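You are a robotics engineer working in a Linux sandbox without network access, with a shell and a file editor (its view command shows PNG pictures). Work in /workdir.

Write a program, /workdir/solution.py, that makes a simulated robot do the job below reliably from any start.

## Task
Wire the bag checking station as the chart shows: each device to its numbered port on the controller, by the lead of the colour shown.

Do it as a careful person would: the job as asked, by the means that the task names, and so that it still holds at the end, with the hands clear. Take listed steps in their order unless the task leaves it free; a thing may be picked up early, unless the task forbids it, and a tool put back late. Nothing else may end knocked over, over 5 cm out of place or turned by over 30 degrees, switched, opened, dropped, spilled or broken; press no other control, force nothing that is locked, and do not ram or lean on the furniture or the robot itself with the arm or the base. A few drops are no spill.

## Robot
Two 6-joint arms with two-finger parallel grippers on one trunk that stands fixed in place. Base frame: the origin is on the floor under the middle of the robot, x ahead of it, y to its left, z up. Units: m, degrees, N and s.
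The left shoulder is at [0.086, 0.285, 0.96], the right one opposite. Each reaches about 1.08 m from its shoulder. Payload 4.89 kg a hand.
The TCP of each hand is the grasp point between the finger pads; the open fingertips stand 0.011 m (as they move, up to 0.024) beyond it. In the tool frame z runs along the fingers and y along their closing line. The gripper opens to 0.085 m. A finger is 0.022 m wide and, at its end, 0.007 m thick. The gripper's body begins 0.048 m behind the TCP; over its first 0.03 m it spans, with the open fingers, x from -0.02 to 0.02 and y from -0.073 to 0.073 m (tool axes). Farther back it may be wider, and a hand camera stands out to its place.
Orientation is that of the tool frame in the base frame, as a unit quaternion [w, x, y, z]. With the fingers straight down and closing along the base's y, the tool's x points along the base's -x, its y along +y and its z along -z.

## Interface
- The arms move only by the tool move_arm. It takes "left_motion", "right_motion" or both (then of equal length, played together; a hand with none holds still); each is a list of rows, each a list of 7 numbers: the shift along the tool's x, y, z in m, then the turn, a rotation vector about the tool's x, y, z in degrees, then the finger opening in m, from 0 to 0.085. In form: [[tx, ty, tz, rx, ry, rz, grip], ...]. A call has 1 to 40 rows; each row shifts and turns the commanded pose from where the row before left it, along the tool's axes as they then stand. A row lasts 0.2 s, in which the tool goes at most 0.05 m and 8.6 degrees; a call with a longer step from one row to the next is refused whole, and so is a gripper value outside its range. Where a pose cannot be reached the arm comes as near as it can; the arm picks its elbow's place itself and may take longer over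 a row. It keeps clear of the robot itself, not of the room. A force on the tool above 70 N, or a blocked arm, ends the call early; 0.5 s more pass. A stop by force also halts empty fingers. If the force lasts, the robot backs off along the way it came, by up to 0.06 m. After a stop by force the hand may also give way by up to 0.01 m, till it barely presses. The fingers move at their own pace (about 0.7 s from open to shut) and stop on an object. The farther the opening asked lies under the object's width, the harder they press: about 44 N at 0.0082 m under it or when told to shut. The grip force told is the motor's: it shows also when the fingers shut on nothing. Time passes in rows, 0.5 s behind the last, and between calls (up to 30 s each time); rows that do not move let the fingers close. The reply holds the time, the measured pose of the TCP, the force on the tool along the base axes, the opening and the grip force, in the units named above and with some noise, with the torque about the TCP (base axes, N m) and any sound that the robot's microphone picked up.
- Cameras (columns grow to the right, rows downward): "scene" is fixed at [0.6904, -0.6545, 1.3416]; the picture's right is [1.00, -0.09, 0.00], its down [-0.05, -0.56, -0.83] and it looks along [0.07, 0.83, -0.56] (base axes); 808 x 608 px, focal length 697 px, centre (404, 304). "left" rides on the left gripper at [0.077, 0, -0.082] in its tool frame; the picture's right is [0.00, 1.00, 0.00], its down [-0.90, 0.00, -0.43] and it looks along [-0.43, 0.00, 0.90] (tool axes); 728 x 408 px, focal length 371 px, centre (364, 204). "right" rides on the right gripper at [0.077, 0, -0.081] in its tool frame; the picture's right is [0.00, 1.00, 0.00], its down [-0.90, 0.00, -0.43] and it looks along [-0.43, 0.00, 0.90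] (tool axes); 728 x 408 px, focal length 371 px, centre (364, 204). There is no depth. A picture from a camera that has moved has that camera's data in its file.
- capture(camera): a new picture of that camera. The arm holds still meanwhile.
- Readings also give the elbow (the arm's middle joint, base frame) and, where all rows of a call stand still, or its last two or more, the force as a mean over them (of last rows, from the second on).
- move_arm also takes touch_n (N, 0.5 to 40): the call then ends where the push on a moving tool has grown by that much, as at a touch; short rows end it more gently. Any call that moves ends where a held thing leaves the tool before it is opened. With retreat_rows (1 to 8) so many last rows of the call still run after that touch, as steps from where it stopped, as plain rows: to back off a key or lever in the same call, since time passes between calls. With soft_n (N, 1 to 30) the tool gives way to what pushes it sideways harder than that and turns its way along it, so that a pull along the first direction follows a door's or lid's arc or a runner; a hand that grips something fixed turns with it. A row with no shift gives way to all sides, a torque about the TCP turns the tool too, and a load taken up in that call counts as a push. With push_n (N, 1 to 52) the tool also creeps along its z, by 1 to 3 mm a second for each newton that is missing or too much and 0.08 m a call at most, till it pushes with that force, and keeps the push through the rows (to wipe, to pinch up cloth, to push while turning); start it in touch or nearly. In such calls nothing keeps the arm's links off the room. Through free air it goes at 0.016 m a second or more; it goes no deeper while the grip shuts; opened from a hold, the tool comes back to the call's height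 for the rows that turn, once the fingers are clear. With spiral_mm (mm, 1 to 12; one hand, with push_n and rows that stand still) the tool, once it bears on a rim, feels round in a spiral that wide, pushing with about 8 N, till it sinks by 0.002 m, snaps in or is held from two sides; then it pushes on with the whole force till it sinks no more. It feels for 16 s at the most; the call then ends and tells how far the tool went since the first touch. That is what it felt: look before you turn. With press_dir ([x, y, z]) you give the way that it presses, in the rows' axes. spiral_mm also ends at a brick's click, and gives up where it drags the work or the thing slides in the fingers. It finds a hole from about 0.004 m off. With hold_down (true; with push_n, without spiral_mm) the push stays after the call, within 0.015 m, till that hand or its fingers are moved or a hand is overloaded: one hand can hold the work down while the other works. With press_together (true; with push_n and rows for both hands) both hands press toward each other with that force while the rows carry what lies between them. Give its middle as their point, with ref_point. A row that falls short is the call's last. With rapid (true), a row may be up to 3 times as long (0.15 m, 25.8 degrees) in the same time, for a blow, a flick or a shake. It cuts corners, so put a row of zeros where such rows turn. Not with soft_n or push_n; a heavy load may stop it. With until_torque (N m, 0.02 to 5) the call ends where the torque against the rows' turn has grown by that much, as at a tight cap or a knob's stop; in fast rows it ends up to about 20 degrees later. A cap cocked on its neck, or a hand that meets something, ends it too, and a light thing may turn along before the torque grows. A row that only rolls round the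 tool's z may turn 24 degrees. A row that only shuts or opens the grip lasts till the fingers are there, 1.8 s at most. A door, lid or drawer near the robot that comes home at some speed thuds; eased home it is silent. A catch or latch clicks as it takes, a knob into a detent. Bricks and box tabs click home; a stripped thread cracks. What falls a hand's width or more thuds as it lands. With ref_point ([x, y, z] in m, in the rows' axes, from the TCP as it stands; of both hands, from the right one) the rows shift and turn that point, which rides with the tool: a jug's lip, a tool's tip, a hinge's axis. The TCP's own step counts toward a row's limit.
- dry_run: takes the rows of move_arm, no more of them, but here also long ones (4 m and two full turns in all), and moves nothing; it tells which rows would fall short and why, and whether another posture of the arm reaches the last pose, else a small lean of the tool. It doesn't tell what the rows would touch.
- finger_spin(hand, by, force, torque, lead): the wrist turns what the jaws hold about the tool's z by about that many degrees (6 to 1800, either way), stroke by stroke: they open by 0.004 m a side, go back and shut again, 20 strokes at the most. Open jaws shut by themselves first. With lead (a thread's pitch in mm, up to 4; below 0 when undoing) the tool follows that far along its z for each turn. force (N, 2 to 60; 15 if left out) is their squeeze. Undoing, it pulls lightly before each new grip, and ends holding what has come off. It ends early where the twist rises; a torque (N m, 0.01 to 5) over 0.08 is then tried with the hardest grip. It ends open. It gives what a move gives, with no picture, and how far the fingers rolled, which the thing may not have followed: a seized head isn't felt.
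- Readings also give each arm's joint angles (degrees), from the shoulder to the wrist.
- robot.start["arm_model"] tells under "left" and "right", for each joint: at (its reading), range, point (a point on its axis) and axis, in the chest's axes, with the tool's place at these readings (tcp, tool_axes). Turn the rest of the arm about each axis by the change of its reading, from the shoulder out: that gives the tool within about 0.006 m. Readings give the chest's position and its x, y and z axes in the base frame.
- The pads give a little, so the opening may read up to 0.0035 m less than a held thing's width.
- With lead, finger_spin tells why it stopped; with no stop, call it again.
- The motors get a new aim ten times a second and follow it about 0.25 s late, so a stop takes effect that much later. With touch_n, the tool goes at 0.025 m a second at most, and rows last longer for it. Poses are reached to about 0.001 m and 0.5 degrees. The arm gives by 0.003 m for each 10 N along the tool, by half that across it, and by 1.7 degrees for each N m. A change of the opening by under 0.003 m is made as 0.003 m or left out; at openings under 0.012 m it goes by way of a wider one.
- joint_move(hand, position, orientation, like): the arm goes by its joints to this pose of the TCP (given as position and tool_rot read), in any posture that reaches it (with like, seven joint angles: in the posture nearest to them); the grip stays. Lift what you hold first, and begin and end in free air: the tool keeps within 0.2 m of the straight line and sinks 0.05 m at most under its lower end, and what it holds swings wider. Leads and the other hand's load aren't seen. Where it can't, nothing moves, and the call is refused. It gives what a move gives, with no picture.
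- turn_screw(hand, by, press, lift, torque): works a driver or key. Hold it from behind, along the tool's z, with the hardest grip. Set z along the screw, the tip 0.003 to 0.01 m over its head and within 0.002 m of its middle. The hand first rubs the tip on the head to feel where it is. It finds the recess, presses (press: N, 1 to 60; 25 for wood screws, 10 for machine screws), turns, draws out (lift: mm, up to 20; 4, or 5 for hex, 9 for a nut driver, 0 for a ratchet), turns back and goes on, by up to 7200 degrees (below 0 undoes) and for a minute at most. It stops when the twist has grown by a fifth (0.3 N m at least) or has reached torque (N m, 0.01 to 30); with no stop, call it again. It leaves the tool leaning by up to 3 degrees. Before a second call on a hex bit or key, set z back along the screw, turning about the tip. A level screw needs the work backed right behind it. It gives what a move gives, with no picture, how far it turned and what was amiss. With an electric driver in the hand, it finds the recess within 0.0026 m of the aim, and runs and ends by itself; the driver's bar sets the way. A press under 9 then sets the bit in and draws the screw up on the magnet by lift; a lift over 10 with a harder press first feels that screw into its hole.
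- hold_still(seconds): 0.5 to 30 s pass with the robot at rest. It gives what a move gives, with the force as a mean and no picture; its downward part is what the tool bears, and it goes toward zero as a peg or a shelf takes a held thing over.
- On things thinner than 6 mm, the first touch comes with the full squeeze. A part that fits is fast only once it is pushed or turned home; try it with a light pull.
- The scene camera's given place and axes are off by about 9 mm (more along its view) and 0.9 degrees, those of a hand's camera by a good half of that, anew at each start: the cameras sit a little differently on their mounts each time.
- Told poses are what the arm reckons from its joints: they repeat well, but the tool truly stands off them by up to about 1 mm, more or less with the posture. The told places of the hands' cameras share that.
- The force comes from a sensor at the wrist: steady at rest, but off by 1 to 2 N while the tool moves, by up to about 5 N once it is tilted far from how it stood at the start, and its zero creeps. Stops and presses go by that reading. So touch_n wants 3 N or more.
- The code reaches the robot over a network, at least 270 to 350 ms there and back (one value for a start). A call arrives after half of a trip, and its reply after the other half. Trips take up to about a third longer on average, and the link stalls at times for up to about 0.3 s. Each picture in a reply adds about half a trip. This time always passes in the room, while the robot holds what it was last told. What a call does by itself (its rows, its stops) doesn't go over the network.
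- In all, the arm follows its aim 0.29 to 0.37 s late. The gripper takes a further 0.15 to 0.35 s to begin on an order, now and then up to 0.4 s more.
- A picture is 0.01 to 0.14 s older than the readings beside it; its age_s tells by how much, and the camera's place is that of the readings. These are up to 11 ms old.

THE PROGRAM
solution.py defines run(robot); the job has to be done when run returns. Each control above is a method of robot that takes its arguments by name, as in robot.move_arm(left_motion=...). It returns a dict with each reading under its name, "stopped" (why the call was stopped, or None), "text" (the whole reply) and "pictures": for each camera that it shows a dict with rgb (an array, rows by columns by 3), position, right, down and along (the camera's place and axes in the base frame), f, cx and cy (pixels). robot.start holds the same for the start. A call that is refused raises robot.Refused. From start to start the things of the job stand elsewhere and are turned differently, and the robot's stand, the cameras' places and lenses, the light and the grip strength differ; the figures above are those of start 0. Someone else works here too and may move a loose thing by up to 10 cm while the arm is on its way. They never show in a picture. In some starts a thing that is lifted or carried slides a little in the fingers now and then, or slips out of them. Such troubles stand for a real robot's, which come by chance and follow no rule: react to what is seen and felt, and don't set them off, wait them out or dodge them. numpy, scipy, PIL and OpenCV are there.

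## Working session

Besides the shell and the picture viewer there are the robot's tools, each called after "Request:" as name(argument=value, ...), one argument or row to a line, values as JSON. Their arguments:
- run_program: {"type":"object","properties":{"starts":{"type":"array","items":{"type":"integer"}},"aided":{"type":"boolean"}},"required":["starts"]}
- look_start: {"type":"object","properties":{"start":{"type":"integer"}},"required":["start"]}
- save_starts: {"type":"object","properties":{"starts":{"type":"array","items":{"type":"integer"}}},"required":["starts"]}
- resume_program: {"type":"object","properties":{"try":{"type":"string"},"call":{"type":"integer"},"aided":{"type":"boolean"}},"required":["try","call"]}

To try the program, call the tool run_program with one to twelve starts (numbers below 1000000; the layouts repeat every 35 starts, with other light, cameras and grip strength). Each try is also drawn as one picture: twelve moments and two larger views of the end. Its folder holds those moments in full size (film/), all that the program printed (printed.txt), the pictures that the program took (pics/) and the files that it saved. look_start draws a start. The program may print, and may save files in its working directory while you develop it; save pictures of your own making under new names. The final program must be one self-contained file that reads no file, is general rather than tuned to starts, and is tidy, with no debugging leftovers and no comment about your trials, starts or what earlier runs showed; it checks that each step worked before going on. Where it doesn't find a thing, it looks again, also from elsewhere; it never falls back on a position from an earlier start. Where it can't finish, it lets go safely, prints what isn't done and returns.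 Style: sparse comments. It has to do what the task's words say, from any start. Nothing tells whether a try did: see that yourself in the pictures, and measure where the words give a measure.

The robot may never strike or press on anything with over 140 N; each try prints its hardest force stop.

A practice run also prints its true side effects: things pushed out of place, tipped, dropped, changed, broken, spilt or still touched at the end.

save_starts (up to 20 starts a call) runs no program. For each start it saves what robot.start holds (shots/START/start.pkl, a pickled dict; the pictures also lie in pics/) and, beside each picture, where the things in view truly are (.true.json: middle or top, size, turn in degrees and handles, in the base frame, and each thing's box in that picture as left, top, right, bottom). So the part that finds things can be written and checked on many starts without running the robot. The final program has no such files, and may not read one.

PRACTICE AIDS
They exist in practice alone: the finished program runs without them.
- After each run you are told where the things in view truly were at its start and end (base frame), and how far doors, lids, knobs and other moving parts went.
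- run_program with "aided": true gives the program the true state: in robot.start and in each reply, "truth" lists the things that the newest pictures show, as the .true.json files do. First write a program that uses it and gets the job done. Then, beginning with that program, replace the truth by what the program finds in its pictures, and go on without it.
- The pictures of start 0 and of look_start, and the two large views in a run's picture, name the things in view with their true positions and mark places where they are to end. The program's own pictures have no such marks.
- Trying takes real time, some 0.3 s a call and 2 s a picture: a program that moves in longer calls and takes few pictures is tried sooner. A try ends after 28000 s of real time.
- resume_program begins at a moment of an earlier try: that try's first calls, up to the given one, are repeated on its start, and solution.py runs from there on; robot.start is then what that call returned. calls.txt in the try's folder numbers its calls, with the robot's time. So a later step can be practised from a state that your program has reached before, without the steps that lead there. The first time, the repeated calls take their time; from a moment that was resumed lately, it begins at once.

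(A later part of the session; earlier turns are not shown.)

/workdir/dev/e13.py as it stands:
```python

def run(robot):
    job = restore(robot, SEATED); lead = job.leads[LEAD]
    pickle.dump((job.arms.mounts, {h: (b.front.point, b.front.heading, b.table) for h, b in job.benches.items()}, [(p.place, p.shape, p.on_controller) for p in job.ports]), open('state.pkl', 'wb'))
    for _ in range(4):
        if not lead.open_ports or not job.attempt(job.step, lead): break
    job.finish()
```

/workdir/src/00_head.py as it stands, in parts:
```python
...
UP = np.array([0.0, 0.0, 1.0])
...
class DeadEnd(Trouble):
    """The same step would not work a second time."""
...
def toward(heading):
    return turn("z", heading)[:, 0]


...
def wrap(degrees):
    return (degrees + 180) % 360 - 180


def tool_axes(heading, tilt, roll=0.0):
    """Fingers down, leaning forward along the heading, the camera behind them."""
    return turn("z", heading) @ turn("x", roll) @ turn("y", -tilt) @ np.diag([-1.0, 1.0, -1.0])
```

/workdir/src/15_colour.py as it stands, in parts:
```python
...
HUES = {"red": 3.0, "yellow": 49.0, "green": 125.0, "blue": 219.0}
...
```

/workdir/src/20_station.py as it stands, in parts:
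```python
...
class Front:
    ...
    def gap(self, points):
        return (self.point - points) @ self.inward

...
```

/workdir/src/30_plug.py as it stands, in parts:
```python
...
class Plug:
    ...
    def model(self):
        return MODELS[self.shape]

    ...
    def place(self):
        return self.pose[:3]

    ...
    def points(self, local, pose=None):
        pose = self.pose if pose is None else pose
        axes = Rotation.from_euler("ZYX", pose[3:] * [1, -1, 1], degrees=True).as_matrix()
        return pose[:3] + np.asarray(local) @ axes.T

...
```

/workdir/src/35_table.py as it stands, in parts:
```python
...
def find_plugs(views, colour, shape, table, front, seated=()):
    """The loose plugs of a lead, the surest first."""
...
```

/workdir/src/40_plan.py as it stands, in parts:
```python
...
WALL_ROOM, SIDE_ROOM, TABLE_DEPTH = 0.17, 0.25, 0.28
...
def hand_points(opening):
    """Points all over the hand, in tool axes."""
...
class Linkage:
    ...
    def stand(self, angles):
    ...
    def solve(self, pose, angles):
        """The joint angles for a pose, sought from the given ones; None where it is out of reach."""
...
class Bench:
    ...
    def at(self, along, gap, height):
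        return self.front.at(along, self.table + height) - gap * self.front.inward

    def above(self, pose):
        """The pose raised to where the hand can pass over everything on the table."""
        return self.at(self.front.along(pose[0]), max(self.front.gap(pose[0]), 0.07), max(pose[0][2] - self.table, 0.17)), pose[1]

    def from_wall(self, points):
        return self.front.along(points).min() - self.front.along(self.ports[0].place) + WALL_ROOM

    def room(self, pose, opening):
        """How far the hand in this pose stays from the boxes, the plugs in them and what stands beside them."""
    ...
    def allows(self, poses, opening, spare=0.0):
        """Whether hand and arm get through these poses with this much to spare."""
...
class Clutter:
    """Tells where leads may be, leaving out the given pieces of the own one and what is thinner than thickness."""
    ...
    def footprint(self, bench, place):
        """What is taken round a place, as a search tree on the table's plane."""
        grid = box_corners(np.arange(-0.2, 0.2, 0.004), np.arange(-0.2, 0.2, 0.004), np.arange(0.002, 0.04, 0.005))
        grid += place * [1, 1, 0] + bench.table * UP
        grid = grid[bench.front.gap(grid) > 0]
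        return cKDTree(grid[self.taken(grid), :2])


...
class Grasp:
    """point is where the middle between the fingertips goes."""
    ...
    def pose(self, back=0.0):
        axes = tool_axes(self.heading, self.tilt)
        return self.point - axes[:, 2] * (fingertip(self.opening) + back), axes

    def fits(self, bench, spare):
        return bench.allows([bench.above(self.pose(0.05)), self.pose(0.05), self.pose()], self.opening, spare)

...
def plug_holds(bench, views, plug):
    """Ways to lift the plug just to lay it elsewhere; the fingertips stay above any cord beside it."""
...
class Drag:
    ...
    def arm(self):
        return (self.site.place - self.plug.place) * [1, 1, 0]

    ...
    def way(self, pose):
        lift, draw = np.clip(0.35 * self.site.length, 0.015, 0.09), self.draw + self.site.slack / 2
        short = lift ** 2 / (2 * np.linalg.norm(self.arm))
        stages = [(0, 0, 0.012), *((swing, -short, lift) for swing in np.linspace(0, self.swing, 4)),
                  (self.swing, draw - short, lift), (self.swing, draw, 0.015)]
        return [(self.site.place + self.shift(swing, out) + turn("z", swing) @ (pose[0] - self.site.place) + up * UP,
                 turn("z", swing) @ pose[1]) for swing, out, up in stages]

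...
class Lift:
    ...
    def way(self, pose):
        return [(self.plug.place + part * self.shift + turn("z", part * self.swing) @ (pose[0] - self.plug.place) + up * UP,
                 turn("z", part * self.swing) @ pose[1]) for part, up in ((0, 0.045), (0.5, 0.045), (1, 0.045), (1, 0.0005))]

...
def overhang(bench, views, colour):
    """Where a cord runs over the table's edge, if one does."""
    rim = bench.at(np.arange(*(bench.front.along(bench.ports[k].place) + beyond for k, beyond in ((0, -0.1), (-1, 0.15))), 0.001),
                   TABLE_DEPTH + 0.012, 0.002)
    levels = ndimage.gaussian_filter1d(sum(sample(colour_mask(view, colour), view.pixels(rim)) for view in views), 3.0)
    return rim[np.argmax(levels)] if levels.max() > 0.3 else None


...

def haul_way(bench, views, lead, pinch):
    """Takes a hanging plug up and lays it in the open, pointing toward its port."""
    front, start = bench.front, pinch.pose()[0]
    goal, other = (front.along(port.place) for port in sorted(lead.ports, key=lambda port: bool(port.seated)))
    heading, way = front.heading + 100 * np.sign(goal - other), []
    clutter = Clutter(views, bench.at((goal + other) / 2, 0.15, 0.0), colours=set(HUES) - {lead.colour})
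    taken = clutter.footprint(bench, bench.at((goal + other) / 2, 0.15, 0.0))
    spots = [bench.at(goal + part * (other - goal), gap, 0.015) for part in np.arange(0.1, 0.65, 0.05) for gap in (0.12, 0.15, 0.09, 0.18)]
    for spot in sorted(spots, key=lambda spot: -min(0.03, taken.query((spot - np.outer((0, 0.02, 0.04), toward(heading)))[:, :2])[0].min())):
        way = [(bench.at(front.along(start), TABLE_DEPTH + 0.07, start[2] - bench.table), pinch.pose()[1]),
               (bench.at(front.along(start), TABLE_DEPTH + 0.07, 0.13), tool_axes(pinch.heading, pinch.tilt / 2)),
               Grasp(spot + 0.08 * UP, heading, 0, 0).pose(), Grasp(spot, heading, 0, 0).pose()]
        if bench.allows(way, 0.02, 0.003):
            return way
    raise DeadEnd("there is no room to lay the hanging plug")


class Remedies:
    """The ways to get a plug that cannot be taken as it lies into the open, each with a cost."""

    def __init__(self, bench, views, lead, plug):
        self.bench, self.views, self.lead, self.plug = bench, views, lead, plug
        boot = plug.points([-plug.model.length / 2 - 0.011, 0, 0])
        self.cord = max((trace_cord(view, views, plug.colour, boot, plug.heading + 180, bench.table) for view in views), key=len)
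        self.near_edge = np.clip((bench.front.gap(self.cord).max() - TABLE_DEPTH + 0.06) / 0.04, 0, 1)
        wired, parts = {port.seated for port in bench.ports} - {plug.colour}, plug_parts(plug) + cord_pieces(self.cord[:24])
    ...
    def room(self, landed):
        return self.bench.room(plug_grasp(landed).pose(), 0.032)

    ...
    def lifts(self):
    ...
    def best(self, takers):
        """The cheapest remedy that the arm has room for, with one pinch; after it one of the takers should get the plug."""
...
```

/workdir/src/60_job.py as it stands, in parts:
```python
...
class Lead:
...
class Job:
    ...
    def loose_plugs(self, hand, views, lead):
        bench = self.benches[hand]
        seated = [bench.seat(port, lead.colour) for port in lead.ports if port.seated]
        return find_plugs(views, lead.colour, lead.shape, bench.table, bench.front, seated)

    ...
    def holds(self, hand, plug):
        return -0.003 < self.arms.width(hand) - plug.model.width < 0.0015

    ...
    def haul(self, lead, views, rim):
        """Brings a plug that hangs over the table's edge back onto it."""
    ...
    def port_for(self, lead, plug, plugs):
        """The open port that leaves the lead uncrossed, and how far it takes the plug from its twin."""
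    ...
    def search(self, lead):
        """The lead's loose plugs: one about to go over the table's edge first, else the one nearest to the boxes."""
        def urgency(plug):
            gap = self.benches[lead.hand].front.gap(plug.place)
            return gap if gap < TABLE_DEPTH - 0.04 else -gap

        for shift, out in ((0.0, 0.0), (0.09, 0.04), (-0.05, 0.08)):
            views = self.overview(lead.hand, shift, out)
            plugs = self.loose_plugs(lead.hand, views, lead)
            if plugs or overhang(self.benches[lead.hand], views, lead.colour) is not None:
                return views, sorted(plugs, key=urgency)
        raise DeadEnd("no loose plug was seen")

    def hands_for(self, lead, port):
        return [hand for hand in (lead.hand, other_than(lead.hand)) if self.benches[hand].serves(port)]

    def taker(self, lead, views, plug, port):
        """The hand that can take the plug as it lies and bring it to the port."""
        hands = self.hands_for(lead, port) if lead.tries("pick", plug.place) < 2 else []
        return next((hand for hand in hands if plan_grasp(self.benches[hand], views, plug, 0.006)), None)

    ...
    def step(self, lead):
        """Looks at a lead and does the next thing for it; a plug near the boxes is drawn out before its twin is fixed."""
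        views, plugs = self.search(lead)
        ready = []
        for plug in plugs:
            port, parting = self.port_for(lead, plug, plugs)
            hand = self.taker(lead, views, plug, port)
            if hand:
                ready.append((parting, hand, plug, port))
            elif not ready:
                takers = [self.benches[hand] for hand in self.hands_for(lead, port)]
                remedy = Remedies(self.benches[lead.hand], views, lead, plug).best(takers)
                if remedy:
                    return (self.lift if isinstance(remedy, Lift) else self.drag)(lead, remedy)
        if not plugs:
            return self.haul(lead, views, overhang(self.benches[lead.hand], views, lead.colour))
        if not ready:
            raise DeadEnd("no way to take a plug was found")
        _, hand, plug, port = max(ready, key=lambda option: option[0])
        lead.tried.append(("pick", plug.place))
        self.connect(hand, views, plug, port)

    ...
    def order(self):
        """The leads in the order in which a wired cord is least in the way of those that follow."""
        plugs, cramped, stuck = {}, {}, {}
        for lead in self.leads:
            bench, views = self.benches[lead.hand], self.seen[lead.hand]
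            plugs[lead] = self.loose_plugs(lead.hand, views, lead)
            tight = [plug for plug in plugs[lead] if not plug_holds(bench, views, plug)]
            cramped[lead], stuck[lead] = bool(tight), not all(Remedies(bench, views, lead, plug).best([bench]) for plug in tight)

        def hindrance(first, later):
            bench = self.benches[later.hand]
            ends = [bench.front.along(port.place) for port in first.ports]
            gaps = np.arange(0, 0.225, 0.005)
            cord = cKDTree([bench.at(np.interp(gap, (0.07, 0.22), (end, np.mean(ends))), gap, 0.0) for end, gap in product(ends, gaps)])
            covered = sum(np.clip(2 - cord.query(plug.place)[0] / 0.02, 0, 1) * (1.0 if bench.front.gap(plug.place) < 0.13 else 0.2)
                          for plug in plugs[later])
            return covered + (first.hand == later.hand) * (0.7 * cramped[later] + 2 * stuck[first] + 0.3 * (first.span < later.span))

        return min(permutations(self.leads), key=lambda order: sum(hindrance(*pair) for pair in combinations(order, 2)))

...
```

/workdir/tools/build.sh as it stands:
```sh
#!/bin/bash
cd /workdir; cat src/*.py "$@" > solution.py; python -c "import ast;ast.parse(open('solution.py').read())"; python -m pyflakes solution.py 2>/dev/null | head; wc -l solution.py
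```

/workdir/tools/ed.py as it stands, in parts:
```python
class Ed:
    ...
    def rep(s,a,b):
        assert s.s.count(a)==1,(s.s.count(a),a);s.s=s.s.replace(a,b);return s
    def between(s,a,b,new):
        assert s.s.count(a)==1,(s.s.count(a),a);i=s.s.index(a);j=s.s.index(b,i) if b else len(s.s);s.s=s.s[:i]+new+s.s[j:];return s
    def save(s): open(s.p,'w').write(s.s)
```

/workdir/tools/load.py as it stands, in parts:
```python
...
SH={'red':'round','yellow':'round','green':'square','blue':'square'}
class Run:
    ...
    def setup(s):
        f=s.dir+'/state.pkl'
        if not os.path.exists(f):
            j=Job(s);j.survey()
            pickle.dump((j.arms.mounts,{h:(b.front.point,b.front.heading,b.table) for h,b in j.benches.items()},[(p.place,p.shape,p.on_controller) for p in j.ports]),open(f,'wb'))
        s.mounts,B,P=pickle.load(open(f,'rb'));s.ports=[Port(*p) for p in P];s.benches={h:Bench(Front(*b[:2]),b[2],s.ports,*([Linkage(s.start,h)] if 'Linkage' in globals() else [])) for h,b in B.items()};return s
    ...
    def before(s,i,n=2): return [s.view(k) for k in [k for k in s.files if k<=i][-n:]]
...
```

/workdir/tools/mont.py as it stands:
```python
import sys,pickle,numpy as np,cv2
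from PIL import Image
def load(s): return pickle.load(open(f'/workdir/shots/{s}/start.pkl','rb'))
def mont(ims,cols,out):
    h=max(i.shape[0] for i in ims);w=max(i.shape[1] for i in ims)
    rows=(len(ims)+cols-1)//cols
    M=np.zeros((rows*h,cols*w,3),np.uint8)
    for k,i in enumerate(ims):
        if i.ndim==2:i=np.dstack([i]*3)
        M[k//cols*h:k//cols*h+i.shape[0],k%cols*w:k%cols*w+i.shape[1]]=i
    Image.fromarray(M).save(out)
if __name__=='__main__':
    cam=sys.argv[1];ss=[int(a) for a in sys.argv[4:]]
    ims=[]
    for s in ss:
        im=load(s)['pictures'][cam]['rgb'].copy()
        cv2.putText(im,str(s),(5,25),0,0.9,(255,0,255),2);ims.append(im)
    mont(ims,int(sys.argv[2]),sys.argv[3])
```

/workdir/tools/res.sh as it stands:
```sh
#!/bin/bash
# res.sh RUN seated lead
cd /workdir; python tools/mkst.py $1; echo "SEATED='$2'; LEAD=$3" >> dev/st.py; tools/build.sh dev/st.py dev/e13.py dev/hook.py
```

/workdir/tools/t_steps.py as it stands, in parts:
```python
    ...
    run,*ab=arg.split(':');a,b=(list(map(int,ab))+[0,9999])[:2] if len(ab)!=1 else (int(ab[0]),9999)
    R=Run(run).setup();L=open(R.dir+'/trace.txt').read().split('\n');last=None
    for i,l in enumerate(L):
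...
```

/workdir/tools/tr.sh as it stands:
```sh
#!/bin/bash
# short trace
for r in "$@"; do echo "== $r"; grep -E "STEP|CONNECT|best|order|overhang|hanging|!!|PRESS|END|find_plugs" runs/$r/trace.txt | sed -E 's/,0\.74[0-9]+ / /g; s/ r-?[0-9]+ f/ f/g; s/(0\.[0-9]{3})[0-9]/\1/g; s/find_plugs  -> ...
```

```bash
cd /workdir && head -16 runs/033_start99/trace.txt | cut -c1-150; tools/res.sh 026_start74 0123456 1
```

```text
  0 STEP yellow
  6   find_plugs  ->  
  6   overhang  -> [0.5937, -0.0222, 0.7414] 
  6   overhang  -> [0.5937, -0.0222, 0.7414] 
 12   hanging_pinch  -> G(0.586,-0.024 h2 t45 w0.050 c0) 
 14   feel  -> False [ 0.5713 -0.0246  0.7229] F[3.3, 2.1, -0.9]
 15   grip right 0.0000 -> None (0.003, 38.0)
 17   grip right 0.0150 -> None (0.0148, 0.1)
 18 STEP yellow
 24   find_plugs  -> y(0.6067,0.0949,0.7463 h101 p-2 r-0 f0.94) 
 24   plan_grasp  -> G(0.607,0.093 h101 t20 w0.030 c0) 
 24 CONNECT left y(0.6067,0.0949,0.7463 h101 p-2 r-0 f0.94) P(0.1344,0.7771)
 27   look_again  -> y(0.6058,0.0943,0.7466 h100 p-2 r-0 f0.99) 
 27   plan_grasp  -> G(0.606,0.092 h100 t20 w0.030 c0) 
 29   feel  -> True [0.6074 0.0848 0.766 ] F[1.3, -0.1, 0.3]
 29   come_down  -> True 
1870 solution.py
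```

Request:
resume_program(
  try="026_start74",
  call=245,
)

```text
start 74: the program ran to its end; ended at 635 s after 41 calls; force stops 0; side effects: none; picture: runs/034_start74/film.png
truly, at the start (base frame, m): blue lead middle [0.703, 0.305, 0.743]; blue plug middle [0.668, 0.173, 0.747], turned 175.0 degrees; blue plug middle [0.715, 0.169, 0.747], turned 175.0 degrees; yellow lead middle [0.591, -0.116, 0.717]; yellow plug middle [0.634, 0.038, 0.747], turned 154.0 degrees; yellow plug middle [0.677, 0.013, 0.747], turned -33.0 degrees; red lead middle [0.823, 0.284, 0.743]; red plug middle [0.777, 0.126, 0.747], turned 172.0 degrees; red plug middle [0.824, 0.119, 0.747], turned 172.0 degrees; green lead middle [0.813, -0.136, 0.743]; green plug middle [0.778, -0.003, 0.747], turned 5.0 degrees; green plug middle [0.826, 0.001, 0.747], turned 5.0 degrees
truly, at the end (base frame, m): blue lead middle [0.74, 0.247, 0.76]; blue plug middle [0.872, 0.185, 0.778], turned -90.0 degrees; blue plug middle [0.871, 0.315, 0.778], turned -90.0 degrees; yellow lead middle [0.738, -0.053, 0.758]; yellow plug middle [0.87, -0.235, 0.778], turned 90.0 degrees; yellow plug middle [0.87, 0.134, 0.778], turned 81.0 degrees; red lead middle [0.74, 0.276, 0.754]; red plug middle [0.87, 0.086, 0.778], turned -92.0 degrees; red plug middle [0.87, 0.455, 0.778], turned -90.0 degrees; green lead middle [0.742, -0.025, 0.758]; green plug middle [0.872, 0.035, 0.778], turned -90.0 degrees; green plug middle [0.872, -0.095, 0.778], turned -91.0 degrees; cracked wheel middle [0.771, -0.64, 0.824], turned -90.0 degrees
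```

```bash
cd /workdir && head -14 runs/034_start74/trace.txt | cut -c1-150; python - <<'E'
import pickle
for r in ('033_start99','034_start74'):
  L=pickle.load(open(f'/workdir/runs/{r}/log.pkl','rb'))
  for i in range(14,19): e=L[i][2];print(i,e.get('right_position'),e.get('right_gripper_width'),e.get('right_wrist_force'),e.get('stopped'))
E
sed -i "s/R=Run(run).setup();L=open/R=Run(run);R.start=pickle.load(open('\/workdir\/runs\/026_start102\/log.pkl','rb'))[0][2];R.setup();L=open/" tools/t_steps.py; python tools/t_steps.py 033_start99 034_start74 032_start102
```

```text
  0 STEP yellow
  7   find_plugs  ->  
  7   overhang  -> [0.5927, 0.0385, 0.7418] 
  7   overhang  -> [0.5927, 0.0385, 0.7418] 
 13   hanging_pinch  -> G(0.604,0.040 h-0 t45 w0.050 c0) 
 15   feel  -> False [0.5881 0.039  0.4797] F[-0.5, -1.5, 2.0]
 16   grip right 0.0000 -> None (0.0036, 33.7)
 18   grip right 0.0156 -> None (0.0156, 0.2)
 19 STEP yellow
 25   find_plugs  -> y(0.7835,-0.2540,0.7468 h-62 p-6 r-0 f0.96) 
 25   plan_grasp  -> G(0.783,-0.252 h-62 t20 w0.030 c0) 
 25 CONNECT right y(0.7835,-0.2540,0.7468 h-62 p-6 r-0 f0.96) P(-0.2342,0.7774)
 27   look_again  -> y(0.7838,-0.2544,0.7465 h-63 p-1 r-0 f0.99) 
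 27   plan_grasp  -> G(0.783,-0.253 h-63 t20 w0.030 c0) 
14 [0.5713, -0.0246, 0.7229] 0.05 [3.3, 2.1, -0.9] None
15 [0.5712, -0.0245, 0.7227] 0.003 [2.9, 2.2, -1.4] None
16 [0.7054, 0.0422, 0.7787] 0.003 [0.8, -0.1, -0.2] None
17 [0.7054, 0.0422, 0.7788] 0.0148 [0.8, 0.0, -0.3] None
18 [0.7054, 0.0422, 0.9096] 0.0148 [0.3, -0.4, -0.2] None
14 [0.5534, 0.0415, 0.5154] 0.05 [-0.5, -2.3, 1.4] None
15 [0.5881, 0.039, 0.4797] 0.05 [-0.5, -1.5, 2.0] None
16 [0.5881, 0.0391, 0.4798] 0.0036 [0.1, -1.7, 2.0] None
17 [0.7646, -0.1959, 0.7802] 0.0036 [-0.4, -0.3, 1.0] None
18 [0.7645, -0.1959, 0.7802] 0.0156 [-0.5, -0.6, 0.9] None
```

View /workdir/view/a.png

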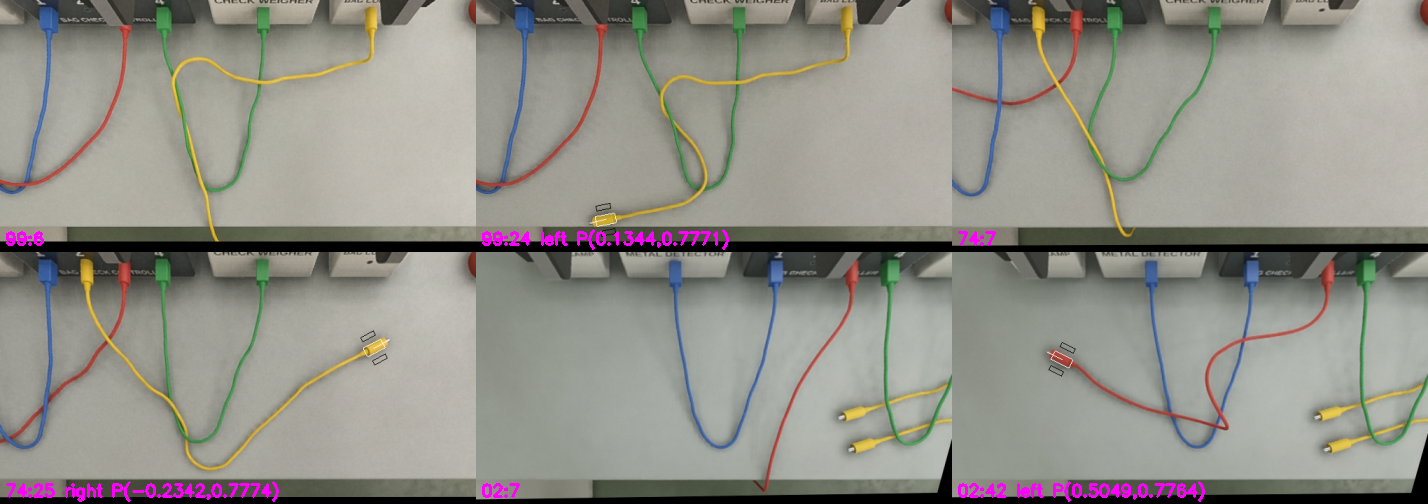

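```bash
cd /workdir && cat > /tmp/t.py <<'E'
exec(open('/workdir/tools/load.py').read())
for run,n,col in (('021_start67',43,'red'),('026_start102',106,'red'),('030_start172',93,'red'),('030_start172',127,'red'),('030_start159',43,'blue'),('030_start167',43,'red'),('030_start169',43,'red')):
    R=Run(run).setup();vs=R.before(n,6)[:3] if n==43 else R.before(n,3);vs=[vs[1],vs[0],vs[2]];b=R.benches[vs[0].hand]
    plug=min(find_plugs(vs,col,SH[col],b.table,b.front),key=lambda p:b.front.gap(p.place)+(p.place[2]>.76));print(run,plug.pose[:4],b.front.gap(plug.place))
    out=[]
    for about,tilt,along in product((0,180,-20,20,160,200),(30,45,55),(0,.008,-.008)):
        heading, middle = wrap(plug.heading + about), plug.points([along, 0, 0]) * [1, 1, 0]
        point = middle + 0.006 * (tilt > 0) * toward(heading) + (b.table + 0.0015 + 0.011 * np.sin(np.radians(tilt))) * UP
        hold = Grasp(point, heading, tilt, plug.model.width + 0.009)
        r=min(b.room(hold.pose(),hold.opening),b.room(hold.pose(.05),hold.opening));low=(hold.pose()[0]+hand_points(.023)@hold.pose()[1].T)[:,2].min()-b.table
        if r>0: out.append((round(r*1e3,1),about,tilt,along,int(hold.fits(b,0)),round(low*1e3)))
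    print([tuple(map(float,o)) for o in sorted(out,reverse=True)[:12]])
E
python /tmp/t.py
```

```text
021_start67 [   0.8569    0.2363    0.7467 -125.2141] 0.028725654125936417
[(12.7, 160.0, 55.0, 0.008, 1.0, -20.0), (11.5, 160.0, 45.0, 0.008, 1.0, 1.0), (11.1, 180.0, 55.0, 0.008, 1.0, -20.0), (10.0, 160.0, 30.0, 0.008, 1.0, 1.0), (8.2, 180.0, 45.0, 0.008, 1.0, 1.0), (8.1, 160.0, 55.0, 0.0, 1.0, -20.0), (6.9, 160.0, 45.0, 0.0, 1.0, 1.0), (6.5, 180.0, 55.0, 0.0, 1.0, -20.0), (5.4, 160.0, 30.0, 0.0, 1.0, 1.0), (3.6, 180.0, 45.0, 0.0, 1.0, 1.0), (3.5, 160.0, 55.0, -0.008, 1.0, -20.0), (2.2, 160.0, 45.0, -0.008, 1.0, 1.0)]
026_start102 [   0.8551    0.2366    0.7468 -125.1197] 0.028791125436458516
[(12.7, 160.0, 55.0, 0.008, 1.0, -20.0), (11.5, 160.0, 45.0, 0.008, 1.0, 1.0), (11.2, 180.0, 55.0, 0.008, 1.0, -20.0), (10.1, 160.0, 30.0, 0.008, 1.0, 1.0), (8.1, 180.0, 45.0, 0.008, 1.0, 1.0), (8.1, 160.0, 55.0, 0.0, 1.0, -20.0), (6.9, 160.0, 45.0, 0.0, 1.0, 1.0), (6.6, 180.0, 55.0, 0.0, 1.0, -20.0), (5.5, 160.0, 30.0, 0.0, 1.0, 1.0), (3.5, 180.0, 45.0, 0.0, 1.0, 1.0), (3.5, 160.0, 55.0, -0.008, 1.0, -20.0), (2.3, 160.0, 45.0, -0.008, 1.0, 1.0)]
030_start172 [   0.8558    0.2378    0.7471 -125.5473] 0.028763787175340165
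[(12.8, 160.0, 55.0, 0.008, 1.0, -20.0), (11.6, 160.0, 45.0, 0.008, 1.0, 1.0), (11.2, 180.0, 55.0, 0.008, 1.0, -20.0), (10.1, 160.0, 30.0, 0.008, 1.0, 1.0), (8.6, 180.0, 45.0, 0.008, 1.0, 1.0), (8.1, 160.0, 55.0, 0.0, 1.0, -20.0), (6.9, 160.0, 45.0, 0.0, 1.0, 1.0), (6.6, 180.0, 55.0, 0.0, 1.0, -20.0), (5.5, 160.0, 30.0, 0.0, 1.0, 1.0), (4.0, 180.0, 45.0, 0.0, 1.0, 1.0), (3.5, 160.0, 55.0, -0.008, 1.0, -20.0), (2.3, 160.0, 45.0, -0.008, 1.0, 1.0)]
030_start172 [   0.8569    0.2337    0.7472 -117.573 ] 0.027623950942856766
[(9.7, 160.0, 55.0, 0.008, 1.0, -20.0), (8.7, 160.0, 45.0, 0.008, 1.0, 1.0), (6.6, 160.0, 30.0, 0.008, 1.0, 1.0), (6.1, 160.0, 55.0, 0.0, 1.0, -20.0), (5.0, 160.0, 45.0, 0.0, 1.0, 1.0), (2.9, 160.0, 30.0, 0.0, 1.0, 1.0), (2.4, 160.0, 55.0, -0.008, 1.0, -20.0), (1.3, 160.0, 45.0, -0.008, 1.0, 1.0), (1.2, 180.0, 55.0, 0.008, 1.0, -20.0)]
030_start159 [  0.8548   0.1824   0.7456 -89.5065] 0.02930692486329748
[]
030_start167 [  0.8631   0.1859   0.7461 -79.6149] 0.02121770169778319
[]
030_start169 [   0.8669    0.2315    0.7468 -100.1208] 0.01730655539586197
[]
```

```bash
cd /workdir && cat > /tmp/t.py <<'E'
exec(open('/workdir/tools/load.py').read())
PORTS={'red':(4,0),'blue':(2,1),'yellow':(3,7),'green':(5,6)}
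for run,n,col in (('026_start102',106,'red'),('030_start172',43,'red'),('030_start172',93,'red')):
    R=Run(run).setup();vs=R.before(n,6)[:3] if n==43 else R.before(n,3);vs=[vs[1],vs[0],vs[2]];b=R.benches[vs[0].hand]
    plug=min(find_plugs(vs,col,SH[col],b.table,b.front),key=lambda p:b.front.gap(p.place)+(p.place[2]>.76));print(run,plug.pose[:4],b.front.gap(plug.place))
    H=plug_holds(b,vs,plug);print(H)
    for tilt,along in ((45,0),(45,.008)):
        heading, middle = wrap(plug.heading + 180), plug.points([along, 0, 0]) * [1, 1, 0]
        point = middle + 0.006 * (tilt > 0) * toward(heading) + (b.table + 0.0015 + 0.011 * np.sin(np.radians(tilt))) * UP
        hold = Grasp(point, heading, tilt, plug.model.width + 0.009)
        for p in (b.above(hold.pose(.05)),hold.pose(.05),hold.pose()):
            a=b.arm.solve(p,b.arm.home);print(round(b.room(p,.023),4),a if a is None else (np.degrees(a).round(),b.from_wall(b.arm.stand(a)[0])))
E
python /tmp/t.py
```

```text
026_start102 [   0.8551    0.2366    0.7468 -125.1197] 0.028791125436458516
[Grasp(point=array([0.8586, 0.2415, 0.7491]), heading=np.float64(54.88025885831061), tilt=45.0, opening=0.023, crowding=np.float64(110.39670980971843)), Grasp(point=array([0.854 , 0.2349, 0.7491]), heading=np.float64(54.88025885831061), tilt=45.0, opening=0.023, crowding=np.float64(126.39670980971843))]
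0.051 (array([ 19.,  46.,  76., 137., 133.,  67.]), np.float64(0.25411804666713))
0.0244 (array([ 18.,  56.,  74., 146., 133.,  67.]), np.float64(0.25411804666713))
0.0035 (array([ 16.,  60.,  72., 151., 132.,  63.]), np.float64(0.25411804666713))
0.051 (array([ 19.,  46.,  75., 136., 133.,  68.]), np.float64(0.25411804666713))
0.029 (array([ 19.,  56.,  74., 146., 133.,  68.]), np.float64(0.25411804666713))
0.0081 (array([ 16.,  60.,  72., 150., 132.,  64.]), np.float64(0.25411804666713))
030_start172 [   0.8558    0.2378    0.7471 -126.5078] 0.028724417508313897
[Grasp(point=array([0.8594, 0.2426, 0.7495]), heading=np.float64(53.49222630822209), tilt=45.0, opening=0.023, crowding=np.float64(110.16537105137034)), Grasp(point=array([0.8546, 0.2362, 0.7495]), heading=np.float64(53.49222630822209), tilt=45.0, opening=0.023, crowding=np.float64(126.16537105137034))]
0.0508 (array([ 18.,  45.,  76., 139., 132.,  65.]), np.float64(0.2568885261546916))
0.0259 (array([ 18.,  56.,  75., 148., 132.,  65.]), np.float64(0.2568885261546916))
0.0049 (array([ 15.,  60.,  73., 153., 131.,  61.]), np.float64(0.2568885261546916))
0.0508 (array([ 19.,  46.,  76., 138., 132.,  66.]), np.float64(0.2568885261546916))
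0.0306 (array([ 19.,  56.,  75., 148., 132.,  65.]), np.float64(0.2568885261546916))
0.0096 (array([ 16.,  60.,  73., 152., 131.,  62.]), np.float64(0.2568885261546916))
030_start172 [   0.8558    0.2378    0.7471 -125.5473] 0.028763787175340165
[Grasp(point=array([0.8593, 0.2427, 0.7495]), heading=np.float64(54.452701273034165), tilt=45.0, opening=0.023, crowding=np.float64(110.32545021217236)), Grasp(point=array([0.8546, 0.2362, 0.7495]), heading=np.float64(54.452701273034165), tilt=45.0, opening=0.023, crowding=np.float64(126.32545021217236))]
0.0509 (array([ 18.,  46.,  76., 138., 133.,  66.]), np.float64(0.2568885261546916))
0.0248 (array([ 18.,  56.,  74., 147., 132.,  66.]), np.float64(0.2568885261546916))
0.004 (array([ 16.,  60.,  72., 151., 132.,  63.]), np.float64(0.2568885261546916))
0.0509 (array([ 19.,  46.,  75., 137., 133.,  67.]), np.float64(0.2568885261546916))
0.0294 (array([ 19.,  56.,  75., 146., 133.,  67.]), np.float64(0.2568885261546916))
0.0086 (array([ 16.,  60.,  73., 151., 132.,  63.]), np.float64(0.2568885261546916))
```

```bash
cd /workdir && cat > /tmp/t.py <<'E'
exec(open('/workdir/tools/load.py').read())
PORTS={'red':(4,0),'blue':(2,1),'yellow':(3,7),'green':(5,6)}
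for run,n,col in (('026_start102',106,'red'),('030_start172',43,'red')):
    R=Run(run).setup();vs=R.before(n,6)[:3] if n==43 else R.before(n,3);vs=[vs[1],vs[0],vs[2]];b=R.benches[vs[0].hand]
    plug=min(find_plugs(vs,col,SH[col],b.table,b.front),key=lambda p:b.front.gap(p.place)+(p.place[2]>.76));print(run,plug.pose[:4],b.front.gap(plug.place))
    lead=Lead(col,1,[R.ports[k] for k in PORTS[col]],'left');M=Remedies(b,vs,lead,plug);L=sorted(M.lifts(),key=lambda x:x[0]);print(len(L),len(M.cord))
    for c,l in L[:3]: print(c,l.shift,l.swing,[[round(b.room(p,.023),4) for p in l.way(h.pose())] for h in l.pinches])
    print(M.best([b]))
E
python /tmp/t.py; grep -n "^ 43" runs/030_start172/trace.txt | cut -c1-150
```

```text
026_start102 [   0.8551    0.2366    0.7468 -125.1197] 0.028791125436458516
327 54
0.5741966579397476 [-0.06 -0.09  0.  ] 25.269635491724245 [[np.float64(0.0057), np.float64(0.0242), np.float64(0.0389), np.float64(0.0309)], [np.float64(0.0103), np.float64(0.0273), np.float64(0.0403), np.float64(0.0323)]]
0.609792551371829 [-0.075 -0.09   0.   ] 22.88258551680414 [[np.float64(0.0057), np.float64(0.0333), np.float64(0.0566), np.float64(0.0486)], [np.float64(0.0103), np.float64(0.0365), np.float64(0.0583), np.float64(0.0503)]]
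0.6450899782663879 [-0.09 -0.09  0.  ] 20.727251470754823 [[np.float64(0.0057), np.float64(0.0422), np.float64(0.0742), np.float64(0.0662)], [np.float64(0.0103), np.float64(0.0455), np.float64(0.0761), np.float64(0.0681)]]
Lift(plug=Plug(colour='red', shape='round', pose=array([   0.8551,    0.2366,    0.7468, -125.1197,    0.4157,    0.    ]), fit=np.float64(0.8872532951634899)), shift=array([-0.06, -0.09,  0.  ]), swing=np.float64(25.269635491724245), pinches=[Grasp(point=array([0.8586, 0.2415, 0.7491]), heading=np.float64(54.88025885831061), tilt=45.0, opening=0.023, crowding=np.float64(110.39670980971843))])
030_start172 [   0.8558    0.2378    0.7471 -126.5078] 0.028724417508313897
327 55
0.40140081258198135 [-0.075 -0.105  0.   ] 27.332930791976537 [[np.float64(0.0057), np.float64(0.0319), np.float64(0.0529), np.float64(0.0449)], [np.float64(0.0104), np.float64(0.035), np.float64(0.0541), np.float64(0.0461)]]
0.4016787231522037 [-0.09  -0.105  0.   ] 25.112455728959105 [[np.float64(0.0057), np.float64(0.0409), np.float64(0.0701), np.float64(0.0624)], [np.float64(0.0104), np.float64(0.0441), np.float64(0.0716), np.float64(0.0639)]]
0.4017169851199978 [-0.075 -0.12   0.   ] 29.918423124186518 [[np.float64(0.0057), np.float64(0.0302), np.float64(0.0499), np.float64(0.0421)], [np.float64(0.0104), np.float64(0.0331), np.float64(0.0507), np.float64(0.043)]]
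Lift(plug=Plug(colour='red', shape='round', pose=array([   0.8558,    0.2378,    0.7471, -126.5078,    2.5906,   -0.0012]), fit=np.float64(0.9491594391337097)), shift=array([-0.075, -0.105,  0.   ]), swing=np.float64(27.332930791976537), pinches=[Grasp(point=array([0.8594, 0.2426, 0.7495]), heading=np.float64(53.49222630822209), tilt=45.0, opening=0.023, crowding=np.float64(110.16537105137034))])
4: 43   touch_table  -> None 0.7395480418088295
5: 43 LEADS [(1, 'blue', 'P(0.2360,0.7770) P(0.3662,0.7772)'), (2, 'yellow', 'P(0.1858,0.7769) P(-0.1862,0.7779)'), (3, 'red', 'P(0.1357,0.7767) P(0.5
6: 43   find_plugs  -> b(0.7188,0.2106,0.7471 h-95 p0 r4 f0.89) b(0.7664,0.2062,0.7471 h-95 p3 r4 f0.88) 
7: 43   find_plugs  -> y(0.6908,0.1143,0.7465 h106 p-0 r0 f0.95) y(0.6446,0.1006,0.7465 h107 p-3 r0 f0.95) 
8: 43   find_plugs  -> r(0.8157,0.2670,0.7472 h-125 p4 r-0 f0.95) r(0.8558,0.2378,0.7471 h-127 p3 r-0 f0.95) 
9: 43   find_plugs  -> g(0.8067,0.0195,0.7465 h106 p2 r-3 f0.96) g(0.8530,0.0325,0.7466 h106 p1 r-3 f0.96) 
10: 43   best  -> None 
11: 43   order  -> yellow red blue green 
12: 43 STEP yellow
```

```bash
cd /workdir && python - <<'E'
exec(open('tools/ed.py').read())
e=Ed('src/60_job.py')
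e.between('        plugs, cramped, stuck = {}, {}, {}','        return min(permutations','''        holds, cramped, stuck = {}, {}, {}
        for lead in self.leads:
            bench, views = self.benches[lead.hand], self.seen[lead.hand]
            holds[lead] = {plug: plug_holds(bench, views, plug) for plug in self.loose_plugs(lead.hand, views, lead)}
            cramped[lead] = not all(holds[lead].values())
            stuck[lead] = not all(ways or Remedies(bench, views, lead, plug).best([bench]) for plug, ways in holds[lead].items())

        @cache
        def hindrance(first, later):
            bench = self.benches[later.hand]
            wired = replace(bench, ports=[replace(port, seated=first.colour * (port in first.ports)) for port in self.ports])
            ends = [bench.front.along(port.place) for port in first.ports]
            cord = cKDTree([bench.at(np.interp(gap, (0.07, 0.22), (end, np.mean(ends))), gap, 0.0)
                            for end, gap in product(ends, np.arange(0, 0.225, 0.005))])
            cost = (first.hand == later.hand) * (0.7 * cramped[later] + 2 * stuck[first] + 0.3 * (first.span < later.span))
            for plug, ways in holds[later].items():
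                cost += np.clip(2 - cord.query(plug.place)[0] / 0.02, 0, 1) * (1.0 if bench.front.gap(plug.place) < 0.13 else 0.2)
                cost += 3 * (bool(ways) and not any(hold.fits(wired, 0.003) for hold in ways))
            return cost

''')
e.between('        def urgency(plug):','        for shift, out in ((0.0, 0.0)','')
e.rep('''                return views, sorted(plugs, key=urgency)''','''                return views, sorted(plugs, key=lambda plug: (not bench.at_edge(plug), bench.front.gap(plug.place)))''')
e.rep('''        for shift, out in ((0.0, 0.0), (0.09''','''        bench = self.benches[lead.hand]
        for shift, out in ((0.0, 0.0), (0.09''')
e.rep("if plugs or overhang(self.benches[lead.hand], views, lead.colour) is not None:","if plugs or overhang(bench, views, lead.colour) is not None:")
e.between('        views, plugs = self.search(lead)','        lead.tried.append(("pick"','''        bench, (views, plugs), ready = self.benches[lead.hand], self.search(lead), []
        if not plugs:
            return self.haul(lead, views, overhang(bench, views, lead.colour))
        for plug in plugs:
            port, parting = self.port_for(lead, plug, plugs)
            hand = self.taker(lead, views, plug, port)
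            if hand:
                ready.append(((bench.at_edge(plug), parting), hand, plug, port))
            elif not ready:
                remedy = Remedies(bench, views, lead, plug).best([self.benches[hand] for hand in self.hands_for(lead, port)])
                if remedy:
                    return (self.lift if isinstance(remedy, Lift) else self.drag)(lead, remedy)
        if not ready:
            raise DeadEnd("no way to take a plug was found")
        _, hand, plug, port = max(ready, key=lambda option: option[0])
''')
e.save()
e=Ed('src/40_plan.py')
e.rep('''    def from_wall(self''','''    def at_edge(self, plug):
        return self.front.gap(plug.place) > TABLE_DEPTH - 0.025

    def from_wall(self''')
e.between("def haul_way(","class Remedies:",'''def haul_way(bench, views, lead, pinch):
    """Takes a hanging plug up and lays it in the open, pointing toward its port."""
    front, (start, axes) = bench.front, pinch.pose()
    goal, other = (front.along(port.place) for port in sorted(lead.ports, key=lambda port: bool(port.seated)))
    heading, middle = front.heading + 100 * np.sign(goal - other), bench.at((goal + other) / 2, 0.15, 0.0)
    taken = Clutter(views, middle, colours=set(HUES) - {lead.colour}).footprint(bench, middle)

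    def cost(spot):
        plug = spot - np.outer((0.02, 0.04, 0.06), toward(heading))
        return 0.2 * abs(front.gap(spot) - 0.12) - min(0.03, taken.query(plug[:, :2])[0].min())

    spots = [bench.at(along, gap, 0.015) for along in np.linspace(goal, other, 21)[3:13] for gap in (0.09, 0.12, 0.15, 0.18)]
    for spot in sorted(spots, key=cost):
        way = [(bench.at(front.along(start), TABLE_DEPTH + 0.07, start[2] - bench.table), axes),
               (bench.at(front.along(start), TABLE_DEPTH + 0.07, 0.13), tool_axes(pinch.heading, pinch.tilt / 2)),
               Grasp(spot + 0.08 * UP, heading, 0, 0).pose(), Grasp(spot, heading, 0, 0).pose()]
        if bench.allows(way, 0.02, 0.003):
            return way
    raise DeadEnd("there is no room to lay the hanging plug")


''')
e.save()
E
tools/build.sh dev/hook.py; python tools/t_order.py $(ls runs/0{26,29,30}*/state.pkl | cut -d/ -f2); echo; tools/tr.sh 030_start169 030_start142 | cut -c1-120
```

```text
1851 solution.py

== 030_start169
 43 b(0.714,0.188 h-113 p-1 f0.92) b(0.670,0.207 h-113 p5 f0.86) 
 43 y(0.675,0.045 h116 p-1 f0.94) y(0.720,0.048 h103 p-1 f0.93) 
 43 r(0.866,0.231 h-100 p2 f0.95) r(0.819,0.238 h-100 p2 f0.93) 
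 43 None 
 43 g(0.793,-0.016 h84 p1 f0.94) g(0.830,-0.010 h93 p4 f0.92) 
 43 D(s0.210 G(0.824,-0.241 h35 t0 w0.016 c0) swing-30 draw0.05 -> g(0.804,-0.053 h58 p0 f0.00)) 
 43 order -> blue red green yellow 
 50 b(0.714,0.188 h-114 p0 f0.91) b(0.670,0.207 h-113 p4 f0.86) 
 50 CONNECT left b(0.714,0.188 h-114 p0 f0.91) P(0.315,0.776)
 71 b(0.672,0.213 h-79 p-1 f0.93) 
 71 CONNECT left b(0.672,0.213 h-79 p-1 f0.93) P(0.185,0.776)
 91 r(0.819,0.238 h-99 p0 f0.94) r(0.866,0.231 h-98 p-1 f0.93) 
 91 None 
 91 L(G(0.820,0.245 h81 t15 w0.023 c38) swing-0 draw0 -> r(0.774,0.133 h-99 p0 f0.00)) 
105 r(0.868,0.230 h-103 p0 f0.92) r(0.771,0.134 h-97 p-12 f0.86) 
105 D(s0.170 G(0.845,0.406 h-40 t15 w0.016 c0) swing60 draw0.07 -> r(0.802,0.255 h-21 p0 f0.00)) 
119 r(0.742,0.152 h-46 p-3 f0.95) r(0.817,0.285 h2 p-4 f0.92) 
119 CONNECT left r(0.817,0.285 h2 p-4 f0.92) P(0.456,0.776)
139 r(0.738,0.185 h-64 p-1 f0.93) 
139 CONNECT left r(0.738,0.185 h-64 p-1 f0.93) P(0.085,0.776)
160 g(0.793,-0.016 h83 p0 f0.93) g(0.830,-0.010 h93 p2 f0.93) 
160 D(s0.210 G(0.824,-0.240 h35 t0 w0.016 c0) swing-45 draw0.03 -> g(0.808,-0.031 h43 p0 f0.00)) 
174 g(0.795,-0.042 h35 p-0 f0.68) g(0.815,-0.052 h51 p1 f0.61) 
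174 D(s0.190 G(0.663,-0.198 h19 t0 w0.016 c0) swing15 draw0.03 -> g(0.800,-0.077 h59 p0 f0.00)) 
188 g(0.810,-0.087 h65 p1 f0.93) g(0.766,-0.061 h52 p-0 f0.82) 
188 CONNECT right g(0.810,-0.087 h65 p1 f0.93) P(-0.094,0.777)
209 g(0.767,-0.061 h51 p-1 f0.84) 
209 L(G(0.771,-0.057 h51 t15 w0.025 c35) swing-1 draw0 -> g(0.797,-0.031 h50 p0 f0.00)) 
223 g(0.797,-0.030 h51 p-0 f0.93) 
223 CONNECT right g(0.797,-0.030 h51 p-0 f0.93) P(0.035,0.776)
246 y(0.720,0.052 h109 p1 f0.94) y(0.670,0.080 h95 p-1 f0.91) 
246 CONNECT right y(0.720,0.052 h109 p1 f0.94) P(-0.235,0.777)
266 y(0.788,-0.164,0.754 h133 p-8 f0.77) 
266 L(G(0.787,-0.163 h-47 t30 w0.023 c94) swing-45 draw0 -> y(0.728,-0.074,0.754 h88 p0 f0.00)) 
280 y(0.745,-0.105,0.751 h124 p-6 f0.82) 
280 L(G(0.741,-0.099 h-56 t0 w0.023 c25) swing-24 draw0 -> y(0.745,-0.015,0.751 h100 p0 f0.00)) 
294 y(0.752,-0.080,0.754 h129 p-3 f0.86) 
294 L(G(0.747,-0.074 h-51 t0 w0.023 c28) swing-27 draw0 -> y(0.752,0.009,0.754 h102 p0 f0.00)) 
308 y(0.758,-0.037,0.751 h124 p-10 f0.85) 
308 L(G(0.759,-0.037 h-56 t0 w0.023 c12) swing-20 draw0 -> y(0.758,0.022,0.751 h104 p0 f0.00)) 
322 y(0.759,-0.017,0.752 h121 p-8 f0.87) 
322 L(G(0.759,-0.017 h-59 t0 w0.023 c10) swing-17 draw0 -> y(0.759,0.028,0.752 h105 p0 f0.00)) 
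336 y(0.761,-0.001,0.750 h118 p-11 f0.91) 
336 L(G(0.762,-0.002 h-62 t0 w0.023 c10) swing-15 draw0 -> y(0.761,0.043,0.750 h103 p0 f0.00)) 
350 y(0.763,0.000,0.750 h123 p-11 f0.89) 
350 L(G(0.767,-0.005 h-57 t15 w0.023 c21) swing-18 draw0 -> y(0.763,0.045,0.750 h105 p0 f0.00)) 
383 y(0.765,0.015,0.750 h115 p-12 f0.88) 
383 L(G(0.766,0.016 h-65 t0 w0.023 c11) swing-13 draw0 -> y(0.765,0.045,0.750 h102 p0 f0.00)) 
397 y(0.765,0.018,0.750 h116 p-6 f0.91) 
397 L(G(0.768,0.013 h-64 t15 w0.023 c22) swing-14 draw0 -> y(0.765,0.048,0.750 h102 p0 f0.00)) 
411 y(0.765,0.023,0.750 h115 p-2 f0.89) 
411 L(G(0.768,0.017 h-65 t0 w0.023 c27) swing-15 draw0 -> y(0.765,0.053,0.750 h100 p0 f0.00)) 
425 y(0.765,0.026,0.750 h113 p-10 f0.90) 
425 CONNECT left y(0.765,0.026,0.750 h113 p-10 f0.90) P(0.135,0.776)
465 END t 1032.2 cpu 39.9
== 030_start142
 43 b(0.657,0.279 h-57 p-1 f0.95) b(0.697,0.305 h-58 p3 f0.94) 
 43 y(0.713,0.101 h115 p-0 f0.95) y(0.670,0.078 h111 p-2 f0.95) 
 43 r(0.843,0.181 h-91 p-1 f0.92) r(0.795,0.182 h-91 p-1 f0.92) 
 43 D(s0.280 G(0.838,0.472 h-6 t15 w0.016 c0) swing30 draw0.07 -> r(0.805,0.240 h-58 p0 f0.00)) 
 43 g(0.780,0.028 h66 p2 f0.92) g(0.838,0.009 h54 p-1 f0.91) 
 43 order -> red blue yellow green 
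 50 r(0.795,0.182 h-91 p-2 f0.92) r(0.843,0.181 h-90 p-2 f0.91) 
 50 D(s0.280 G(0.839,0.472 h-7 t15 w0.016 c0) swing30 draw0.07 -> r(0.805,0.240 h-58 p0 f0.00)) 
 64 r(0.768,0.234 h-56 p-3 f0.94) r(0.809,0.249 h-58 p-3 f0.93) 
 64 CONNECT left r(0.809,0.249 h-58 p-3 f0.93) P(0.505,0.776)
 84 r(0.744,0.283 h-58 p3 f0.95) 
 84 CONNECT left r(0.744,0.283 h-58 p3 f0.95) P(0.136,0.776)
105 b(0.696,0.307 h-51 p-0 f0.94) b(0.657,0.279 h-57 p6 f0.90) 
105 CONNECT left b(0.696,0.307 h-51 p-0 f0.94) P(0.365,0.776)
126 b(0.658,0.256 h-78 p-2 f0.96) 
126 CONNECT left b(0.658,0.256 h-78 p-2 f0.96) P(0.236,0.776)
148 y(0.670,0.078 h111 p-0 f0.95) y(0.713,0.101 h116 p0 f0.95) 
148 CONNECT right y(0.713,0.101 h116 p0 f0.95) P(-0.185,0.777)
168 y(0.674,0.003 h108 p-1 f0.94) 
168 CONNECT left y(0.674,0.003 h108 p-1 f0.94) P(0.186,0.776)
191 g(0.815,-0.029 h76 p-3 f0.48) g(0.830,-0.033 h74 p-2 f0.45) 
191 D(s0.220 G(0.741,-0.248 h-13 t0 w0.016 c0) swing-30 draw0.03 -> g(0.806,-0.051 h37 p0 f0.00)) 
205 g(0.808,-0.076,0.754 h15 p-2 f0.42) g(0.821,-0.093 h37 p-0 f0.34) 
205 D(s0.040 G(0.770,-0.133 h36 t0 w0.016 c0) swing0 draw0.09 -> g(0.750,-0.148 h37 p0 f0.00)) 
219 g(0.798,-0.169 h-0 p-2 f0.70) g(0.809,-0.076,0.753 h16 p-3 f0.66) 
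219 L(G(0.815,-0.075 h16 t15 w0.025 c30) swing9 draw0 -> g(0.824,-0.031,0.753 h25 p0 f0.00)) 
223 !! come_down the fingers came down on something
230 g(0.799,-0.169 h1 p-1 f0.62) g(0.813,-0.091 h-1 p1 f0.59) 
230 L(G(0.819,-0.091 h-1 t15 w0.025 c17) swing24 draw0 -> g(0.828,-0.031 h23 p0 f0.00)) 
244 g(0.801,-0.171 h-5 p-2 f0.74) g(0.830,-0.038 h16 p0 f0.68) 
244 L(G(0.836,-0.037 h16 t15 w0.025 c14) swing13 draw0 -> g(0.830,0.006 h28 p0 f0.00)) 
258 g(0.836,-0.017 h26 p-3 f0.80) g(0.805,-0.173 h-15 p-4 f0.66) 
258 CONNECT right g(0.836,-0.017 h26 p-3 f0.80) P(0.086,0.776)
260 !! pick there is no room to take the plug
267 g(0.836,-0.017 h26 p-3 f0.83) g(0.805,-0.173 h-15 p-4 f0.68) 
267 CONNECT right g(0.836,-0.017 h26 p-3 f0.83) P(0.086,0.776)
269 !! pick there is no room to take the plug
276 g(0.836,-0.016 h26 p-3 f0.81) g(0.805,-0.173 h-14 p-3 f0.67) 
276 L(G(0.842,-0.014 h26 t15 w0.025 c16) swing12 draw0 -> g(0.821,0.028 h38 p0 f0.00)) 
282 !! lift a move was stopped: stopped in row 6 (right hand): the force on the tool changed by as much as was asked; th
309 g(0.830,0.001 h36 p-1 f0.93) g(0.805,-0.173 h-16 p-4 f0.60) 
309 CONNECT right g(0.830,0.001 h36 p-1 f0.93) P(0.086,0.776)
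330 g(0.815,-0.180 h-36 p-5 f0.54) 
330 D(s0.060 G(0.748,-0.134 h-35 t0 w0.016 c0) swing15 draw0.07 -> g(0.749,-0.156 h-20 p0 f0.00)) 
344 g(0.754,-0.186 h-49 p-4 f0.89) 
344 CONNECT right g(0.754,-0.186 h-49 p-4 f0.89) P(-0.045,0.776)
381 END t 790.4 cpu 27.5Traceback (most recent call last):
  File "/workdir/tools/t_order.py", line 7, in <module>
    t0=time.time();print(int(run.split('start')[1])%35,''.join(l.colour[0] for l in j.order()),round(time.time()-t0,1),end='; ',flush=True)
                                                                                    ~~~~~~~^^
  File "/workdir/src/60_job.py", line 445, in order
    return min(permutations(self.leads), key=lambda order: sum(hindrance(*pair) for pair in combinations(order, 2)))
  File "/workdir/src/60_job.py", line 445, in <lambda>
    return min(permutations(self.leads), key=lambda order: sum(hindrance(*pair) for pair in combinations(order, 2)))
                                                           ~~~^^^^^^^^^^^^^^^^^^^^^^^^^^^^^^^^^^^^^^^^^^^^^^^^^^^^^
  File "/workdir/src/60_job.py", line 445, in <genexpr>
    return min(permutations(self.leads), key=lambda order: sum(hindrance(*pair) for pair in combinations(order, 2)))
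                                                               ~~~~~~~~~^^^^^^^
  File "/workdir/src/60_job.py", line 442, in hindrance
    cost += 3 * (bool(ways) and not any(hold.fits(wired, 0.003) for hold in ways))
                                    ~~~^^^^^^^^^^^^^^^^^^^^^^^^^^^^^^^^^^^^^^^^^^
  File "/workdir/src/60_job.py", line 442, in <genexpr>
    cost += 3 * (bool(ways) and not any(hold.fits(wired, 0.003) for hold in ways))
                                        ~~~~~~~~~^^^^^^^^^^^^^^
  File "/workdir/src/40_plan.py", line 150, in fits
    return bench.allows([bench.above(self.pose(0.05)), self.pose(0.05), self.pose()], self.opening, spare)
           ~~~~~~~~~~~~^^^^^^^^^^^^^^^^^^^^^^^^^^^^^^^^^^^^^^^^^^^^^^^^^^^^^^^^^^^^^^^^^^^^^^^^^^^^^^^^^^^
  File "/workdir/src/40_plan.py", line 87, in allows
    if min(self.room(pose, opening) for pose in poses) <= spare:
       ~~~^^^^^^^^^^^^^^^^^^^^^^^^^^^^^^^^^^^^^^^^^^^^
  File "/workdir/src/40_plan.py", line 87, in <genexpr>
    if min(self.room(pose, opening) for pose in poses) <= spare:
           ~~~~~~~~~^^^^^^^^^^^^^^^
  File "/workdir/src/40_plan.py", line 80, in room
    blocks.append((self.front.along(self.ports[-1].place) + SIDE_ROOM - along, height - 0.2))
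                                    ~~~~~~~~~~^^^^
IndexError: list index out of range
```

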